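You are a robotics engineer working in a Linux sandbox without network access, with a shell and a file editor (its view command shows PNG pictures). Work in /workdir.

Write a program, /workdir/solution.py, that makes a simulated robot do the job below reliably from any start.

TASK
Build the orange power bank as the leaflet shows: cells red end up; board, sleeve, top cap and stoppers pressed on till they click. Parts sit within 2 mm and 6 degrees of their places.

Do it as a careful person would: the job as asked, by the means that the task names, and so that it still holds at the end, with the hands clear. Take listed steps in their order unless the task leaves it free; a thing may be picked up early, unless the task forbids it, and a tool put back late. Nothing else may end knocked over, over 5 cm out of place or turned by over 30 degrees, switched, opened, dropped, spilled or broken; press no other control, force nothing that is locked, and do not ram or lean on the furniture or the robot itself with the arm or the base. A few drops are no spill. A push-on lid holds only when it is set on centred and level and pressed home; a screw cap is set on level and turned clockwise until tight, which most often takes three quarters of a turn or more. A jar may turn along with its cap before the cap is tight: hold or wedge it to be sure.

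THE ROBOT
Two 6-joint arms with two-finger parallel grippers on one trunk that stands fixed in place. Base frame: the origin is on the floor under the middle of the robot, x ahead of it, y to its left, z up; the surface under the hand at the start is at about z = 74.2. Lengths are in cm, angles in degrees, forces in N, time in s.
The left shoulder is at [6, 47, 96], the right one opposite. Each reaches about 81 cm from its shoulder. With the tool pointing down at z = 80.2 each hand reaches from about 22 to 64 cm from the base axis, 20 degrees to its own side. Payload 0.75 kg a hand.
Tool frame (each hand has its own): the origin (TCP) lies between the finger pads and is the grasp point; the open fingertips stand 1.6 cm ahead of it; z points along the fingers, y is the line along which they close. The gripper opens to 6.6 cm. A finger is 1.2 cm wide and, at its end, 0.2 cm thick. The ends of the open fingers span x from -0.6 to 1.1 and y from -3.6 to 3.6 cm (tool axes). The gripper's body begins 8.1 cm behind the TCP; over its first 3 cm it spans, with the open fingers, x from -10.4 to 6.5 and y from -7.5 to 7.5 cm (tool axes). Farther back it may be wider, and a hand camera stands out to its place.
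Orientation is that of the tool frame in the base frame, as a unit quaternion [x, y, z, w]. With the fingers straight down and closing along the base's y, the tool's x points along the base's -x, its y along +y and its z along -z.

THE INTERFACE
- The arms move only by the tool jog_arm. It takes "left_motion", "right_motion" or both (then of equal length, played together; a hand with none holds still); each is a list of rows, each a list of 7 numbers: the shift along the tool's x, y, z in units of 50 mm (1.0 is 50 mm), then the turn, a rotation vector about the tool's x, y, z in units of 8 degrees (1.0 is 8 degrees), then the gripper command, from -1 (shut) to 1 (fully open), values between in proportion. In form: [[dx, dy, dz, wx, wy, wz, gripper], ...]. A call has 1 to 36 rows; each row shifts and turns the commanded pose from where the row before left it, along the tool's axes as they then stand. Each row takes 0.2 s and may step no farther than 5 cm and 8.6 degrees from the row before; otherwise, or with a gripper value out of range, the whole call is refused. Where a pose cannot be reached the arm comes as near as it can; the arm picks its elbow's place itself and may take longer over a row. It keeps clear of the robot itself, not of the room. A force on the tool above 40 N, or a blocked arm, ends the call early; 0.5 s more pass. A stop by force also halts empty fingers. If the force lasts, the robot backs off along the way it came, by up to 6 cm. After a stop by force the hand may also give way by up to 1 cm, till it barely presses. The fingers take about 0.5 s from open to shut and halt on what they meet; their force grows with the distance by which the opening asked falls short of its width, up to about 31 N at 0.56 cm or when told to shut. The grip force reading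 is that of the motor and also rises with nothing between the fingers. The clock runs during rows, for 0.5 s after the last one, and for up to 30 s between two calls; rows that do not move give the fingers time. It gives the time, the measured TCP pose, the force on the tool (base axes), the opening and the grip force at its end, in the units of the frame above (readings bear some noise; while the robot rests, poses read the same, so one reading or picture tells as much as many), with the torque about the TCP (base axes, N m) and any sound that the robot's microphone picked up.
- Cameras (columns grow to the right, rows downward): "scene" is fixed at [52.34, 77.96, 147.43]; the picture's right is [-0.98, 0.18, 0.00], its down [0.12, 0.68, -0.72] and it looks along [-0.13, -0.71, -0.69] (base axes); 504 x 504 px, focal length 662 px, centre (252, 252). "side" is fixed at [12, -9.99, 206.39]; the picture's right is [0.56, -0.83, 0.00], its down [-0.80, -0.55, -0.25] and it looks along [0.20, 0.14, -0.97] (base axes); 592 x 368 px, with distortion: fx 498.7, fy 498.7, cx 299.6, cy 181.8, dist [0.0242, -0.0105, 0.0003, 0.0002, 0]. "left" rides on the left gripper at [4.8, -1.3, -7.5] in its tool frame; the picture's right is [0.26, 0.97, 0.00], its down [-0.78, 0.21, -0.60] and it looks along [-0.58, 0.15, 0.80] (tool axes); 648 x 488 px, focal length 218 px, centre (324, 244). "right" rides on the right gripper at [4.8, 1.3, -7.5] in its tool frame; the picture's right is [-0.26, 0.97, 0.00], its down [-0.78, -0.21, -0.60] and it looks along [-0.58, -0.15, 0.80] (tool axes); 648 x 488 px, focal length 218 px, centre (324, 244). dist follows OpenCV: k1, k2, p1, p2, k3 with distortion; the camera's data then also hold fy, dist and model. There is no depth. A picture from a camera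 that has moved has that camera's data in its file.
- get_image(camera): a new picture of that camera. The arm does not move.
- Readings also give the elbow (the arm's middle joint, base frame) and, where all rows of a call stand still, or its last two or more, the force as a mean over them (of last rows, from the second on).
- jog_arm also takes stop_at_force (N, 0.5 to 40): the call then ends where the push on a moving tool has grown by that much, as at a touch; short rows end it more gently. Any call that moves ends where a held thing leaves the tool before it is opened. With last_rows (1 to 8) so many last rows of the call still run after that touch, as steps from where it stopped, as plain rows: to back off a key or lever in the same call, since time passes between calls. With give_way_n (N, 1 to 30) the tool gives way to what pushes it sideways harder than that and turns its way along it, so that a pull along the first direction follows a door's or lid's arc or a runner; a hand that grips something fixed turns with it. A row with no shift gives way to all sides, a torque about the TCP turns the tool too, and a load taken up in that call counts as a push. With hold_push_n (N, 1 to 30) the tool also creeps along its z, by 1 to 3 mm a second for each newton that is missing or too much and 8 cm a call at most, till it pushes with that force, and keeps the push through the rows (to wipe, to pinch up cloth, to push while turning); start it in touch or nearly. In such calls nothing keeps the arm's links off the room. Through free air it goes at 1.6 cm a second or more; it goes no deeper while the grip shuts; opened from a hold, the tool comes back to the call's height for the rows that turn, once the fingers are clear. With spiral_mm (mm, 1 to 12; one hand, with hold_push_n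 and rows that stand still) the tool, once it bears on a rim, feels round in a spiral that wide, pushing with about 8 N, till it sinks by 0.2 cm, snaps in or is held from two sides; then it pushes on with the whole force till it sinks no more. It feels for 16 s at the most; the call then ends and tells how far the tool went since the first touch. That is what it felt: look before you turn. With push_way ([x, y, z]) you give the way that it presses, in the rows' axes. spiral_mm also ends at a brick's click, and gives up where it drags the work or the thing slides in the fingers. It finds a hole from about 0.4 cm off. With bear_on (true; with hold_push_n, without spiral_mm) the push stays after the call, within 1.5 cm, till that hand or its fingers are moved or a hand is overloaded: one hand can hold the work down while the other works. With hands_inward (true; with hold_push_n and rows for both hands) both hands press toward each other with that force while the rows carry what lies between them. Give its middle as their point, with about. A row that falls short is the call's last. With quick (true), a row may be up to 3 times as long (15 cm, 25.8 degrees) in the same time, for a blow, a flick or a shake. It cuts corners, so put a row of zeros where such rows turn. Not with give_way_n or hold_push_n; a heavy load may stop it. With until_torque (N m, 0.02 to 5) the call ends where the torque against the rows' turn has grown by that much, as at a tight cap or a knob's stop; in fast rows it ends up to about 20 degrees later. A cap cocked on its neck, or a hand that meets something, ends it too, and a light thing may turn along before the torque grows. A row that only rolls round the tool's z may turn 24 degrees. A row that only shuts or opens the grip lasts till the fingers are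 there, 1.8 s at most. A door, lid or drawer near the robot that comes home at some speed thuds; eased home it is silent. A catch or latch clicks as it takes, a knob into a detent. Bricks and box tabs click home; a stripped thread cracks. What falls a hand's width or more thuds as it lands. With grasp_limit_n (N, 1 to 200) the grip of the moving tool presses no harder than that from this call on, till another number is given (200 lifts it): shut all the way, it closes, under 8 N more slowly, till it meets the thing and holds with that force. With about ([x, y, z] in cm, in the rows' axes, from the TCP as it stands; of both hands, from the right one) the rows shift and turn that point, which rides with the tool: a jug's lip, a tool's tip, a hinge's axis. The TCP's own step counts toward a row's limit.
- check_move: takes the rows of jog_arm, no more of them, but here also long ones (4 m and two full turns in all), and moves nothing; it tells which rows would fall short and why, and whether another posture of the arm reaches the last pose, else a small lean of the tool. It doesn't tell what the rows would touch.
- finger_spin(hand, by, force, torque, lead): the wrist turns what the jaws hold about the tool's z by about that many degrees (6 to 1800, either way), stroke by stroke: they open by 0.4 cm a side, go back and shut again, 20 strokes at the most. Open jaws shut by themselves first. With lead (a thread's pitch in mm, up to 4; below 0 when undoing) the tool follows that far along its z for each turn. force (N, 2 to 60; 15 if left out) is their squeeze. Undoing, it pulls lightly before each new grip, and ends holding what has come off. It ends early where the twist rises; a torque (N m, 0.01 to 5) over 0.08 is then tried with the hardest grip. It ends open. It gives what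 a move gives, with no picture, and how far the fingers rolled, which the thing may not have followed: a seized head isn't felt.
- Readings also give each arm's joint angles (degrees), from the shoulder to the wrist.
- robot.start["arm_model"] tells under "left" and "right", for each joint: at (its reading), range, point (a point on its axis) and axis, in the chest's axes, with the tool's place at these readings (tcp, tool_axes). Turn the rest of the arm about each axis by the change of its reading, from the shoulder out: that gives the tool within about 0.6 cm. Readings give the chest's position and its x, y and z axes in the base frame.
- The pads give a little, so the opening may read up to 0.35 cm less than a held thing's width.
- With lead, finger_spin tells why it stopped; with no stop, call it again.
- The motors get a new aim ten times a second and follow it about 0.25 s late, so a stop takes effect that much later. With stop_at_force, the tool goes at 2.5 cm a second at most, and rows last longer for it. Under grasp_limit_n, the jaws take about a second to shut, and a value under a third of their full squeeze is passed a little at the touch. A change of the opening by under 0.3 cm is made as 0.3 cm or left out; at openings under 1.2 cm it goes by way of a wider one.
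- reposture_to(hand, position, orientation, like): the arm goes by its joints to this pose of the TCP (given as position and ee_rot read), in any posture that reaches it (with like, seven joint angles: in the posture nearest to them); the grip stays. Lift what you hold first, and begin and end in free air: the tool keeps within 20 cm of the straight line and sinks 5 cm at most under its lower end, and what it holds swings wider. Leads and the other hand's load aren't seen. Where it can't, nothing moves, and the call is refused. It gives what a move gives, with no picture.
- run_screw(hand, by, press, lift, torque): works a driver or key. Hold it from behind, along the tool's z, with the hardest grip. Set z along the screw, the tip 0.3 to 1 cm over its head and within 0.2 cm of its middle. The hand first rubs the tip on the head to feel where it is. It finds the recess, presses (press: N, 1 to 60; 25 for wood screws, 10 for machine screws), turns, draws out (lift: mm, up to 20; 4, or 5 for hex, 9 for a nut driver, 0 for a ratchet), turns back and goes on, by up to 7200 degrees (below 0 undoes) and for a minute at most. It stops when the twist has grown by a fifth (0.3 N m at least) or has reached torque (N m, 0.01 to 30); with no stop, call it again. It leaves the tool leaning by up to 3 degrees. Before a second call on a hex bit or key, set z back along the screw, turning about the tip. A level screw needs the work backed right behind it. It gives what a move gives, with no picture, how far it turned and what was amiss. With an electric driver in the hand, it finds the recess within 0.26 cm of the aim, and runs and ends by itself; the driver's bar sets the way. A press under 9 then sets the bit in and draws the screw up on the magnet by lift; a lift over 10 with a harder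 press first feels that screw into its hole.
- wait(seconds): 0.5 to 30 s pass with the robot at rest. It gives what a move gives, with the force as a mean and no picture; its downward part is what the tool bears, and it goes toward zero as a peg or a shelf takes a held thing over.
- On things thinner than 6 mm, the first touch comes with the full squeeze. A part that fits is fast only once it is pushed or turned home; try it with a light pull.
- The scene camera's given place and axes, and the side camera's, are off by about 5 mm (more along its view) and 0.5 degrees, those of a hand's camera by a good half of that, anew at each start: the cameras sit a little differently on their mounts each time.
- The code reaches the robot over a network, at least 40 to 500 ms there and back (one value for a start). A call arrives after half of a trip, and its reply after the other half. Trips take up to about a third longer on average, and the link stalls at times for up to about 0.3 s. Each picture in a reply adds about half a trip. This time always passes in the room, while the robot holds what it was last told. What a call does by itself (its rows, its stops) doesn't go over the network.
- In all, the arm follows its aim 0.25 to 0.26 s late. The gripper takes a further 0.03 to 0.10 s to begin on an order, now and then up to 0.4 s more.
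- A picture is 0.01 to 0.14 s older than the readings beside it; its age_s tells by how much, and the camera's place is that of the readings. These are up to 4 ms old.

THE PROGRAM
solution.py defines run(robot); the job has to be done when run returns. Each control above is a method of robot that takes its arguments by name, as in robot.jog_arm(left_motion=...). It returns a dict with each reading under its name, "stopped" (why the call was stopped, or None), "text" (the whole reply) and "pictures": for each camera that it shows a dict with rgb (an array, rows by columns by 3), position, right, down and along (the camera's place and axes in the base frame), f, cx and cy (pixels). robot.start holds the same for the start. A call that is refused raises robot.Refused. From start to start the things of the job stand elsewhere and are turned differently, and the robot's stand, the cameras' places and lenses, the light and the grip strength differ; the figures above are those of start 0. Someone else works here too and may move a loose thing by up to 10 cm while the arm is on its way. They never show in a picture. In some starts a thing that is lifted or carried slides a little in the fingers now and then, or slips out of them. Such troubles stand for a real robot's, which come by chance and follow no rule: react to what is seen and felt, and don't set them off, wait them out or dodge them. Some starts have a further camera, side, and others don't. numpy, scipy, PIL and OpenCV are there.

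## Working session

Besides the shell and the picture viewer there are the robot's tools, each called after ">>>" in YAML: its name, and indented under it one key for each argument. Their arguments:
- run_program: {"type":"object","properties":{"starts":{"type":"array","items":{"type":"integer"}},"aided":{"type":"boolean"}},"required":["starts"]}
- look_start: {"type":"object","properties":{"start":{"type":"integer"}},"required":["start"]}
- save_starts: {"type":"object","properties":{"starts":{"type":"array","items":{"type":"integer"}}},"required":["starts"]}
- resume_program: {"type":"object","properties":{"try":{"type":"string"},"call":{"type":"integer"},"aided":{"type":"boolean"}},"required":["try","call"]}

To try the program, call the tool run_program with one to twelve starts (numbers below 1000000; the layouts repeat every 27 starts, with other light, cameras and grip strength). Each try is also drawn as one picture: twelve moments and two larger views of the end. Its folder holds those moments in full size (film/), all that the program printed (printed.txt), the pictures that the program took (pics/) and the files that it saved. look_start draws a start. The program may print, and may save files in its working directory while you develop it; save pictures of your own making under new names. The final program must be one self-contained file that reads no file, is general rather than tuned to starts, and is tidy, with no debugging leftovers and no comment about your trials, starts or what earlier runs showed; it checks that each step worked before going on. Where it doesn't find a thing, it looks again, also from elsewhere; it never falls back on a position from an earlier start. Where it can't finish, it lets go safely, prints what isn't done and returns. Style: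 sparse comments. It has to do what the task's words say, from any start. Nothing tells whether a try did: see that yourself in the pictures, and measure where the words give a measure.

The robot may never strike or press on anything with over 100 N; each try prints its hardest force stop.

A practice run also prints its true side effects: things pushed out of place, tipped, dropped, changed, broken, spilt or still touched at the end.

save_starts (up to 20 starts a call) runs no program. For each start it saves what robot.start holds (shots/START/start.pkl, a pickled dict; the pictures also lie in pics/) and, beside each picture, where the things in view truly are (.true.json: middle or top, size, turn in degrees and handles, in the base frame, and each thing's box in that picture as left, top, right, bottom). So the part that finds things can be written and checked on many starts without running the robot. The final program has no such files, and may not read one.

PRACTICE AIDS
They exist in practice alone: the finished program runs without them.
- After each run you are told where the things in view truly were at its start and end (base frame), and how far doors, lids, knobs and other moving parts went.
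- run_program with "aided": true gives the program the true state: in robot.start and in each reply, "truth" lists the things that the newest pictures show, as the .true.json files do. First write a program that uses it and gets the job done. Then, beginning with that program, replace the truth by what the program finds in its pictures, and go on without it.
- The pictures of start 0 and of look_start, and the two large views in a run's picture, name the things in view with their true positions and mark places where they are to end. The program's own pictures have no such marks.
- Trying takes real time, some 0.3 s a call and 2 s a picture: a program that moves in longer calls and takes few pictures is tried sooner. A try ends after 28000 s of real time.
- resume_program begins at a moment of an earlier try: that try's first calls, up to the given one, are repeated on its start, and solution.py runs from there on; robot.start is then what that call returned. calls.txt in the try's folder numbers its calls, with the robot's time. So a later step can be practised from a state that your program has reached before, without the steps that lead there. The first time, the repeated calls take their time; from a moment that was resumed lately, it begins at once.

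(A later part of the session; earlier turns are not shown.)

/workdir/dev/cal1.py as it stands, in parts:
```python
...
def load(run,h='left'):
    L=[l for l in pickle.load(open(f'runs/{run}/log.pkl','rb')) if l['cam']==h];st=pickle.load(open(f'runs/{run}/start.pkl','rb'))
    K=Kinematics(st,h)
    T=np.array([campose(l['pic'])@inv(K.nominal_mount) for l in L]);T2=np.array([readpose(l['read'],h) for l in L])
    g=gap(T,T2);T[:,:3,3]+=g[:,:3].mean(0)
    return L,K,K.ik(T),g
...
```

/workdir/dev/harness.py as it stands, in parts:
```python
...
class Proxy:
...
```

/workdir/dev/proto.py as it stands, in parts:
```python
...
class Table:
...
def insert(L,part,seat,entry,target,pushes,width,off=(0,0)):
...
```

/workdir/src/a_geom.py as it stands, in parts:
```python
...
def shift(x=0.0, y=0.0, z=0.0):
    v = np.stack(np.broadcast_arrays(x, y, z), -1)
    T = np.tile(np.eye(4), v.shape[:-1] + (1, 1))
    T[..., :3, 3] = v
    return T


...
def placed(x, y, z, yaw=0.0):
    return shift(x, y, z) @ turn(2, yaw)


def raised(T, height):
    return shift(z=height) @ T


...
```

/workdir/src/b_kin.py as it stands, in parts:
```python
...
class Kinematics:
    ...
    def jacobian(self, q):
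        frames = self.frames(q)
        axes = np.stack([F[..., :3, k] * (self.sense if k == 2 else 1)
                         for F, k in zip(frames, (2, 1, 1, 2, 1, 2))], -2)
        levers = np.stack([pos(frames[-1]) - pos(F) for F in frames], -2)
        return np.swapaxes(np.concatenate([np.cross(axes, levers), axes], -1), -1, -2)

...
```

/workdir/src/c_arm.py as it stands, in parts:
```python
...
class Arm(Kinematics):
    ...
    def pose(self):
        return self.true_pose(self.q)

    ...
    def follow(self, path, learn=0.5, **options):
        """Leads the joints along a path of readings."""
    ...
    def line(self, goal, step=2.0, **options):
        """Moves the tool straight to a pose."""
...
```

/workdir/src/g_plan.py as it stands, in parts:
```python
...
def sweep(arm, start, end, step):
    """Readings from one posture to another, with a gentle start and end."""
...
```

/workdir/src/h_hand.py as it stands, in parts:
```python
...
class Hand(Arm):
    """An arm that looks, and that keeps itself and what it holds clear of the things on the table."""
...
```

View /workdir/v/a.png

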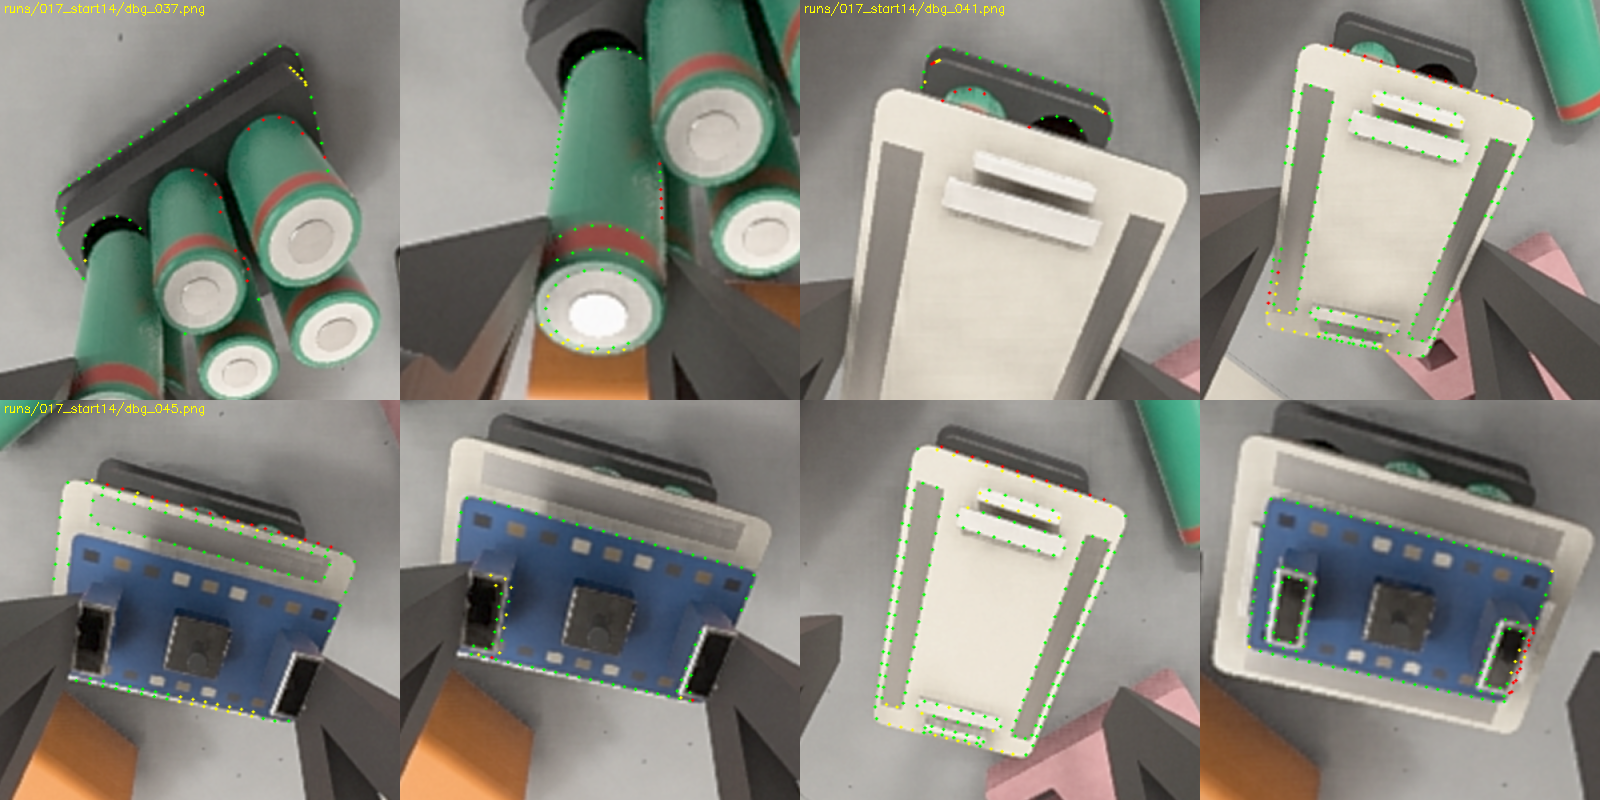

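```bash
cd /workdir; tail -30 runs/017_start14/calls.txt | head -20; cat > solution.py <<'E'
import sys; sys.path.insert(0,'/workdir/dev')
from proto import *
def run(robot):
    mode=int(os.getcwd().split('start')[-1]);robot=Proxy(robot)
    L=Hand(robot,'left',Table());R=Arm(robot,'right');R.line(shift(22,-35,110)@DOWN,4)
    rng=np.random.default_rng(5);log=[];P=np.array([.4,0,6.5])
    def step(goal,learn,tag,rest=0):
        now=L.pose@shift(*P);J=L.jacobian(L.q);J=J[:3,:3]+np.cross(J[3:,:3].T,pos(now)-pos(L.pose)).T
        dq=np.linalg.solve(J,goal-pos(now))
        if abs(dq[0])<.05*DEG: dq[0]=0
        q0=L.q;q=q0+np.r_[dq,0,0,0];b=L.bias.copy();L.follow([q],learn,rest=rest);L.bias[:,3:]=0
        log.append((tag,q0,q,L.ik(L.aim),L.q,pos(L.pose@shift(*P))-goal,b))
    for t in range(24):
        r=(32,40,48)[t//8];c=np.array([6+r*.8,47-r*.6,89.])
        T=placed(*c,rng.uniform(-2.2,1))@DOWN
        A=placed(*(c+[rng.uniform(-8,4),rng.uniform(-8,8),6]),rng.uniform(-2.2,1))@DOWN
        L.follow(sweep(L,L.q,L.ik(A),4),0);q0=L.q
        path=np.vstack([sweep(L,L.q,L.ik(raised(T,4)),2.5),L.ik(raised(T,np.array([4,3.8,2,.5,0])))]);L.follow(path,0,rest=1);g=pos(T@shift(*P))
        log.append(('hover',q0,path[-1],L.ik(L.aim),L.q,pos(L.pose@shift(*P))-g,L.bias.copy()))
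        g=g+[*rng.normal(size=2)*.05,0]
        for k,z in enumerate((.3,.55,.8,1.0,1.2,1.4)):
            step(g-[0,0,z],{0:.5,13:.5,8:.8,1:.25}[mode],k,rest=int(mode==13)*2)
    pickle.dump(log,open('log.pkl','wb'))
E
cat > dev/a1.py <<'E'
import pickle,sys,numpy as np,glob
np.set_printoptions(precision=2,suppress=True,linewidth=200);D=np.pi/180
for f in sorted(glob.glob(f'runs/{sys.argv[1]}_*/log.pkl')):
    log=pickle.load(open(f,'rb'));print(f)
    for tag in dict.fromkeys(l[0] for l in log):
        l=[x for x in log if x[0]==tag];e=np.array([x[5] for x in l]);rad=e[:,0]*.8-e[:,1]*.6;tan=e[:,0]*.6+e[:,1]*.8
        m=np.array([x[4]-x[2] for x in l])/D
        print(' ',tag,'rad %.2f±%.2f tan %.2f±%.2f z %.2f±%.2f max %.2f'%(rad.mean(),rad.std(),tan.mean(),tan.std(),e[:,2].mean(),e[:,2].std(),np.hypot(rad,tan).max()),m.mean(0),m.std(0))
E
```

```text
148 213.8 s jog_arm
149 214.6 s jog_arm
150 215.3 s jog_arm
151 216.1 s jog_arm
152 217.3 s jog_arm
153 219.1 s jog_arm
154 219.4 s get_image
155 224.2 s jog_arm
156 224.2 s get_image
157 225.7 s jog_arm
158 226.9 s jog_arm
159 228.1 s jog_arm
160 229.7 s jog_arm
161 229.8 s get_image
162 234.3 s jog_arm
163 234.4 s get_image
164 235.7 s jog_arm
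165 237.7 s jog_arm
166 238.5 s jog_arm
167 239.3 s jog_arm
```

>>> run_program:
  starts: [0,13,8]
  aided: true

```text
start 0: the program ran to its end; ended at 340 s after 193 calls; force stops 0; side effects: none; picture: runs/018_start0/film.png
truly, at the start (base frame, cm): cell carrier middle [31.9, -4.6, 75.4], turned 33.0 degrees; lithium cell middle [55.4, 36.9, 77.4], turned 174.0 degrees; lithium cell middle [55.4, 26.2, 77.4], turned 161.0 degrees; lithium cell middle [55.2, 20.1, 77.4], turned 93.0 degrees; lithium cell middle [46.3, 39.5, 77.4], turned 140.0 degrees; lithium cell middle [30.8, 27.9, 77.4], turned 52.0 degrees; lithium cell middle [42.0, 20.9, 77.4], turned -39.0 degrees; contact frame middle [50.4, -1.7, 74.8], turned -148.0 degrees; charger board middle [28.3, 10.7, 75.5], turned -25.0 degrees; case sleeve middle [54.3, 9.3, 76.8], turned 95.0 degrees; top cap middle [42.5, 9.8, 74.7], turned 162.0 degrees; dust stopper middle [41.7, -3.8, 74.8], turned 25.0 degrees; dust stopper middle [56.0, 16.1, 74.8], turned -92.0 degrees; upper cover middle [28.5, -14.0, 74.7], turned -90.0 degrees; back shell middle [45.5, -14.5, 75.1], turned -90.0 degrees; flex cable middle [40.0, -24.0, 74.8], turned -90.0 degrees
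truly, at the end (base frame, cm): cell carrier middle [31.9, -4.6, 75.4], turned 33.0 degrees; lithium cell middle [55.4, 36.9, 77.4], turned 174.0 degrees; lithium cell middle [55.4, 26.2, 77.4], turned 161.0 degrees; lithium cell middle [55.2, 20.1, 77.4], turned 93.0 degrees; lithium cell middle [46.3, 39.5, 77.4], turned 140.0 degrees; lithium cell middle [30.8, 27.9, 77.4], turned 52.0 degrees; lithium cell middle [42.0, 20.9, 77.4], turned -39.0 degrees; contact frame middle [50.4, -1.7, 74.8], turned -148.0 degrees; charger board middle [28.3, 10.7, 75.5], turned -25.0 degrees; case sleeve middle [54.3, 9.3, 76.8], turned 95.0 degrees; top cap middle [42.5, 9.8, 74.7], turned 162.0 degrees; dust stopper middle [41.7, -3.8, 74.8], turned 25.0 degrees; dust stopper middle [56.0, 16.1, 74.8], turned -92.0 degrees; leaflet middle [73.7, 15.8, 87.3], turned -83.0 degrees; back shell middle [45.5, -14.5, 75.1], turned -90.0 degrees; speaker box middle [28.5, -37.0, 75.2], turned -90.0 degrees

start 13: the program ran to its end; ended at 413 s after 193 calls; force stops 0; side effects: none; picture: runs/018_start13/film.png
truly, at the start (base frame, cm): cell carrier middle [50.1, 12.2, 75.4], turned 14.0 degrees; lithium cell middle [47.0, 34.5, 77.4], turned -90.0 degrees; lithium cell middle [57.0, 28.9, 77.4], turned 108.0 degrees; lithium cell middle [43.3, 18.7, 77.4], turned -133.0 degrees; lithium cell middle [38.0, 37.1, 77.4], turned 179.0 degrees; lithium cell middle [35.8, 32.9, 77.4], turned 71.0 degrees; lithium cell middle [37.7, 21.6, 77.4], turned 87.0 degrees; contact frame middle [42.0, -0.1, 74.8], turned -103.0 degrees; charger board middle [30.6, -2.7, 75.4], turned -50.0 degrees; case sleeve middle [58.1, -2.3, 76.8], turned 61.0 degrees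; top cap middle [29.0, 32.3, 74.7], turned -103.0 degrees; dust stopper middle [48.1, 2.1, 74.8], turned 65.0 degrees; dust stopper middle [43.1, 6.8, 74.8], turned -63.0 degrees; leaflet middle [72.3, 29.3, 87.3], turned -95.0 degrees; upper cover middle [28.5, -14.0, 74.7], turned -90.0 degrees; lower cover middle [28.5, -24.0, 74.7], turned -90.0 degrees
truly, at the end (base frame, cm): cell carrier middle [50.1, 12.2, 75.4], turned 14.0 degrees; lithium cell middle [47.0, 34.5, 77.4], turned -90.0 degrees; lithium cell middle [57.0, 28.9, 77.4], turned 108.0 degrees; lithium cell middle [43.3, 18.7, 77.4], turned -133.0 degrees; lithium cell middle [38.0, 37.1, 77.4], turned 179.0 degrees; lithium cell middle [35.8, 32.9, 77.4], turned 71.0 degrees; lithium cell middle [37.7, 21.6, 77.4], turned 87.0 degrees; contact frame middle [42.0, -0.1, 74.8], turned -103.0 degrees; charger board middle [30.6, -2.7, 75.4], turned -50.0 degrees; case sleeve middle [58.1, -2.3, 76.8], turned 61.0 degrees; top cap middle [29.0, 32.3, 74.7], turned -103.0 degrees; dust stopper middle [48.1, 2.1, 74.8], turned 65.0 degrees; dust stopper middle [43.1, 6.8, 74.8], turned -63.0 degrees; leaflet middle [72.3, 29.3, 87.3], turned -95.0 degrees; back shell middle [45.5, -14.5, 75.1], turned -90.0 degrees; speaker box middle [28.5, -37.0, 75.2], turned -90.0 degrees

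start 8: the program ran to its end; ended at 286 s after 193 calls; force stops 0; side effects: none; picture: runs/018_start8/film.png
truly, at the start (base frame, cm): cell carrier middle [50.4, 9.6, 75.4], turned -52.0 degrees; lithium cell middle [58.8, 39.6, 77.4], turned -142.0 degrees; lithium cell middle [60.2, 33.9, 77.4], turned 102.0 degrees; lithium cell middle [58.5, 22.7, 77.4], turned -37.0 degrees; lithium cell middle [50.6, 40.2, 77.4], turned -23.0 degrees; lithium cell middle [43.0, 32.2, 77.4], turned 161.0 degrees; lithium cell middle [38.7, 16.2, 77.4], turned 135.0 degrees; contact frame middle [39.6, 8.7, 74.8], turned -117.0 degrees; charger board middle [36.3, 0.1, 75.7], turned -99.0 degrees; case sleeve middle [52.7, -2.3, 76.8], turned -55.0 degrees; top cap middle [35.7, 37.3, 74.7], turned 149.0 degrees; dust stopper middle [29.2, 24.6, 74.8], turned 90.0 degrees; dust stopper middle [58.1, 6.2, 74.8], turned -167.0 degrees; upper cover middle [33.5, -14.0, 74.7], turned -90.0 degrees; lower cover middle [33.5, -24.0, 74.7], turned -90.0 degrees; back shell middle [50.5, -14.5, 75.1], turned -90.0 degrees
truly, at the end (base frame, cm): cell carrier middle [50.4, 9.6, 75.4], turned -52.0 degrees; lithium cell middle [58.8, 39.6, 77.4], turned -142.0 degrees; lithium cell middle [60.2, 33.9, 77.4], turned 102.0 degrees; lithium cell middle [58.5, 22.7, 77.4], turned -37.0 degrees; lithium cell middle [50.6, 40.2, 77.4], turned -23.0 degrees; lithium cell middle [43.0, 32.2, 77.4], turned 161.0 degrees; lithium cell middle [38.7, 16.2, 77.4], turned 135.0 degrees; contact frame middle [39.6, 8.7, 74.8], turned -117.0 degrees; charger board middle [36.3, 0.1, 75.7], turned -99.0 degrees; case sleeve middle [52.7, -2.3, 76.8], turned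 -55.0 degrees; top cap middle [35.7, 37.3, 74.7], turned 149.0 degrees; dust stopper middle [29.2, 24.6, 74.8], turned 90.0 degrees; dust stopper middle [58.1, 6.2, 74.8], turned -167.0 degrees; leaflet middle [78.0, 18.1, 87.3], turned -88.0 degrees; back shell middle [50.5, -14.5, 75.1], turned -90.0 degrees; upper cover middle [33.5, -14.0, 74.7], turned -90.0 degrees
```

```bash
cd /workdir; python3 dev/a1.py 018; python3 - <<'E'
import pickle,numpy as np
np.set_printoptions(precision=2,suppress=True,linewidth=200);D=np.pi/180
log=pickle.load(open('runs/018_start0/log.pkl','rb'))
for l in log[70:98]: print(l[0],'want',((l[2]-l[1])/D)[:3],'got',(l[4]-l[1])/D,'lag',(l[3]-l[4])/D,l[5])
E
```

```text
runs/018_start0/log.pkl
  hover rad -0.09±0.09 tan -0.04±0.10 z -0.03±0.12 max 0.27 [-0.03  0.01  0.06  0.13  0.09  0.11] [0.15 0.2  0.17 0.15 0.23 0.16]
  0 rad -0.09±0.10 tan -0.03±0.06 z -0.04±0.08 max 0.31 [-0.01  0.03  0.04  0.09  0.1   0.03] [0.09 0.2  0.23 0.06 0.13 0.07]
  1 rad -0.05±0.08 tan -0.04±0.04 z -0.01±0.06 max 0.24 [ 0.01 -0.03  0.06  0.08  0.04  0.03] [0.07 0.11 0.13 0.07 0.12 0.13]
  2 rad -0.01±0.07 tan -0.04±0.05 z 0.01±0.05 max 0.20 [-0.01 -0.   -0.01  0.11  0.04 -0.  ] [0.06 0.14 0.13 0.08 0.19 0.08]
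  3 rad -0.01±0.10 tan -0.05±0.05 z 0.02±0.07 max 0.23 [-0.    0.01 -0.04  0.12  0.08 -0.02] [0.07 0.18 0.22 0.07 0.17 0.11]
  4 rad -0.03±0.09 tan -0.05±0.04 z 0.00±0.05 max 0.21 [ 0.    0.01 -0.03  0.1   0.09  0.03] [0.06 0.1  0.12 0.08 0.11 0.09]
  5 rad -0.04±0.09 tan -0.04±0.05 z 0.02±0.06 max 0.22 [ 0.01 -0.02 -0.02  0.08  0.12  0.04] [0.08 0.13 0.17 0.06 0.18 0.12]
runs/018_start13/log.pkl
  hover rad -0.19±0.07 tan -0.00±0.08 z -0.08±0.07 max 0.39 [ 0.06 -0.03  0.22 -0.1   0.08  0.09] [0.1  0.13 0.14 0.18 0.16 0.16]
  0 rad -0.01±0.05 tan 0.04±0.06 z -0.03±0.04 max 0.25 [ 0.01  0.07 -0.06 -0.1   0.06  0.01] [0.08 0.11 0.15 0.13 0.12 0.11]
  1 rad -0.01±0.04 tan 0.02±0.05 z -0.00±0.04 max 0.13 [ 0.04 -0.02  0.02 -0.11  0.    0.07] [0.08 0.08 0.07 0.15 0.06 0.15]
  2 rad -0.01±0.06 tan 0.02±0.05 z 0.03±0.05 max 0.14 [-0.01 -0.07  0.02 -0.04  0.02  0.03] [0.06 0.14 0.17 0.11 0.12 0.08]
  3 rad -0.01±0.06 tan 0.02±0.04 z 0.02±0.07 max 0.20 [-0.01 -0.03  0.02 -0.04  0.02  0.03] [0.06 0.15 0.14 0.11 0.05 0.1 ]
  4 rad -0.02±0.06 tan 0.03±0.04 z -0.02±0.05 max 0.16 [ 0.    0.01  0.01 -0.08  0.02  0.04] [0.08 0.1  0.12 0.15 0.08 0.13]
  5 rad -0.01±0.10 tan 0.03±0.04 z -0.02±0.07 max 0.35 [ 0.01  0.02  0.01 -0.07  0.    0.05] [0.07 0.11 0.16 0.13 0.06 0.09]
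runs/018_start8/log.pkl
  hover rad -0.06±0.05 tan -0.01±0.10 z 0.04±0.11 max 0.23 [-0.06  0.04 -0.15  0.13  0.33 -0.11] [0.13 0.23 0.22 0.11 0.22 0.21]
  0 rad -0.06±0.12 tan 0.01±0.06 z -0.03±0.08 max 0.34 [-0.03  0.04 -0.01  0.02  0.12 -0.06] [0.1  0.2  0.2  0.05 0.18 0.14]
  1 rad -0.06±0.09 tan -0.00±0.06 z 0.01±0.04 max 0.29 [-0.01 -0.05  0.06  0.03  0.06 -0.05] [0.08 0.12 0.17 0.07 0.11 0.11]
  2 rad -0.03±0.08 tan -0.01±0.05 z 0.01±0.05 max 0.24 [ 0.03  0.02 -0.04 -0.01  0.13  0.03] [0.08 0.16 0.18 0.06 0.16 0.13]
  3 rad -0.03±0.07 tan 0.01±0.05 z 0.03±0.05 max 0.16 [-0.01 -0.04  0.   -0.01  0.07 -0.02] [0.08 0.11 0.13 0.07 0.13 0.11]
  4 rad -0.05±0.09 tan -0.01±0.04 z -0.02±0.05 max 0.21 [-0.    0.03 -0.    0.02  0.09 -0.02] [0.06 0.14 0.17 0.07 0.11 0.08]
  5 rad -0.04±0.06 tan -0.01±0.04 z 0.00±0.04 max 0.21 [ 0.02  0.   -0.01 -0.01  0.1  -0.02] [0.06 0.09 0.14 0.06 0.13 0.08]
hover want [-7.23  2.23  9.08] got [ -7.37   2.18   9.3    0.31 -11.88   1.  ] lag [-0.29  0.5   0.35  0.07 -0.11 -0.09] [-0.04  0.11 -0.06]
0 want [ 0.05  0.63 -0.44] got [ 0.06  0.5  -0.23  0.16  0.07 -0.01] lag [ 0.04  0.58 -0.53 -0.16 -0.08 -0.  ] [-0.16  0.03 -0.  ]
1 want [-0.1   0.63 -0.42] got [-0.2   0.51 -0.28  0.12  0.11  0.03] lag [-0.32  0.63 -0.57 -0.12 -0.11 -0.03] [-0.09  0.09  0.02]
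2 want [ 0.    0.65 -0.39] got [-0.05  0.31 -0.05  0.   -0.27 -0.02] lag [-0.08  0.91 -0.83 -0.01  0.26  0.02] [0.   0.06 0.08]
3 want [ 0.08  0.56 -0.24] got [ 0.04  0.79 -0.42  0.2   0.09  0.02] lag [ 0.16  0.52 -0.49 -0.2  -0.08 -0.02] [-0.01 -0.06 -0.08]
4 want [-0.08  0.19 -0.02] got [-0.18  0.35 -0.22  0.12  0.09 -0.  ] lag [-0.27  0.46 -0.37 -0.12 -0.1   0.  ] [ 0.06 -0.02 -0.02]
5 want [ 0.    0.26 -0.01] got [ 0.01  0.4  -0.02  0.07  0.28  0.06] lag [-0.09  0.4   0.03 -0.06 -0.29 -0.06] [-0.14  0.08 -0.09]
hover want [ 3.03 14.15 -6.91] got [ 3.19 14.   -6.89  0.14 -7.18 84.01] lag [-0.01  0.63  0.49 -0.12 -0.6  -0.13] [-0.23 -0.03  0.1 ]
0 want [-0.24  0.91 -0.51] got [-0.17  0.8  -0.5   0.17  0.09  0.03] lag [-0.39  0.59 -0.48 -0.16 -0.09 -0.03] [-0.09 -0.08  0.07]
1 want [-0.17  0.62 -0.24] got [-0.22  0.57 -0.22  0.1   0.    0.06] lag [-0.3   0.59 -0.5  -0.09 -0.   -0.06] [-0.01 -0.    0.03]
2 want [ 0.    0.52 -0.18] got [ 0.02  0.62 -0.28  0.16  0.01 -0.02] lag [-0.11  0.47 -0.39 -0.16 -0.    0.01] [-0.01 -0.1  -0.02]
3 want [-0.12  0.28 -0.03] got [-0.01  0.3  -0.13  0.11  0.18  0.02] lag [-0.44  0.49 -0.35 -0.11 -0.18 -0.01] [-0.09 -0.09  0.03]
4 want [-0.18  0.45 -0.18] got [-0.17  0.51 -0.26  0.13  0.03  0.03] lag [-0.39  0.44 -0.32 -0.13 -0.03 -0.03] [-0.01 -0.06 -0.01]
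5 want [-0.08  0.33 -0.08] got [-0.13  0.24 -0.07  0.2   0.11 -0.04] lag [-0.34  0.57 -0.37 -0.2  -0.1   0.04] [-0.05 -0.02  0.06]
hover want [2.67 5.41 4.34] got [   2.69    5.37    4.48    0.4    -9.8  -100.42] lag [ 0.12  0.57  0.43 -0.17 -0.4   0.17] [-0.23 -0.01 -0.03]
0 want [-0.08  0.7  -0.47] got [-0.21  0.7  -0.21  0.11 -0.02  0.03] lag [-0.23  0.52 -0.61 -0.11  0.02 -0.03] [-0.12  0.14 -0.12]
1 want [ 0.06  0.46 -0.4 ] got [ 0.17  0.37 -0.32 -0.   -0.02  0.31] lag [ 0.05  0.61 -0.57 -0.    0.01 -0.3 ] [-0.07 -0.04  0.02]
2 want [-0.12  0.54 -0.23] got [-0.25  0.71 -0.49  0.19  0.13 -0.13] lag [-0.17  0.39 -0.27 -0.2  -0.13  0.14] [ 0.08 -0.04 -0.  ]
3 want [0.   0.27 0.02] got [ 0.    0.39 -0.01  0.32  0.29 -0.3 ] lag [-0.06  0.36  0.02 -0.32 -0.29  0.31] [-0.18 -0.01 -0.06]
4 want [-0.17  0.41 -0.34] got [-0.18  0.13 -0.15 -0.    0.02 -0.01] lag [-0.23  0.71 -0.57 -0.   -0.02  0.01] [-0.05  0.05  0.12]
5 want [ 0.    0.67 -0.34] got [-0.03  0.68 -0.44  0.07  0.09 -0.11] lag [-0.03  0.55 -0.37 -0.07 -0.1   0.1 ] [ 0.02 -0.02  0.04]
hover want [-1.6  16.57 -9.9 ] got [-1.74 16.52 -9.68 -0.32 -7.11 -8.52] lag [-0.1   0.61  0.31  0.01  0.1  -0.38] [ 0.08  0.13 -0.07]
0 want [ 0.26  0.5  -0.25] got [ 0.34  0.59 -0.33  0.08  0.1   0.2 ] lag [ 0.05  0.46 -0.34 -0.08 -0.09 -0.19] [-0.06 -0.07 -0.02]
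1 want [-0.13  0.42 -0.15] got [-0.05  0.5  -0.39  0.1   0.21  0.01] lag [-0.32  0.43 -0.14 -0.09 -0.21 -0.01] [-0.01 -0.11  0.06]
2 want [-0.13  0.5  -0.09] got [-0.14  0.44 -0.06  0.21  0.01 -0.  ] lag [-0.28  0.53 -0.29 -0.21 -0.01 -0.  ] [-0.06 -0.06  0.03]
3 want [-0.12  0.43 -0.16] got [-0.19  0.47 -0.13  0.08 -0.01 -0.  ] lag [-0.21  0.46 -0.31 -0.08  0.01 -0.  ] [-0.01  0.03 -0.04]
4 want [ 0.    0.33 -0.16] got [-0.01  0.43 -0.31  0.22  0.16  0.  ] lag [-0.06  0.38 -0.15 -0.22 -0.16 -0.  ] [-0.03 -0.06 -0.  ]
5 want [-0.09  0.36 -0.12] got [-0.06  0.18 -0.09  0.11  0.05 -0.  ] lag [-0.27  0.61 -0.25 -0.11 -0.05  0.  ] [-0.04 -0.06  0.12]
```

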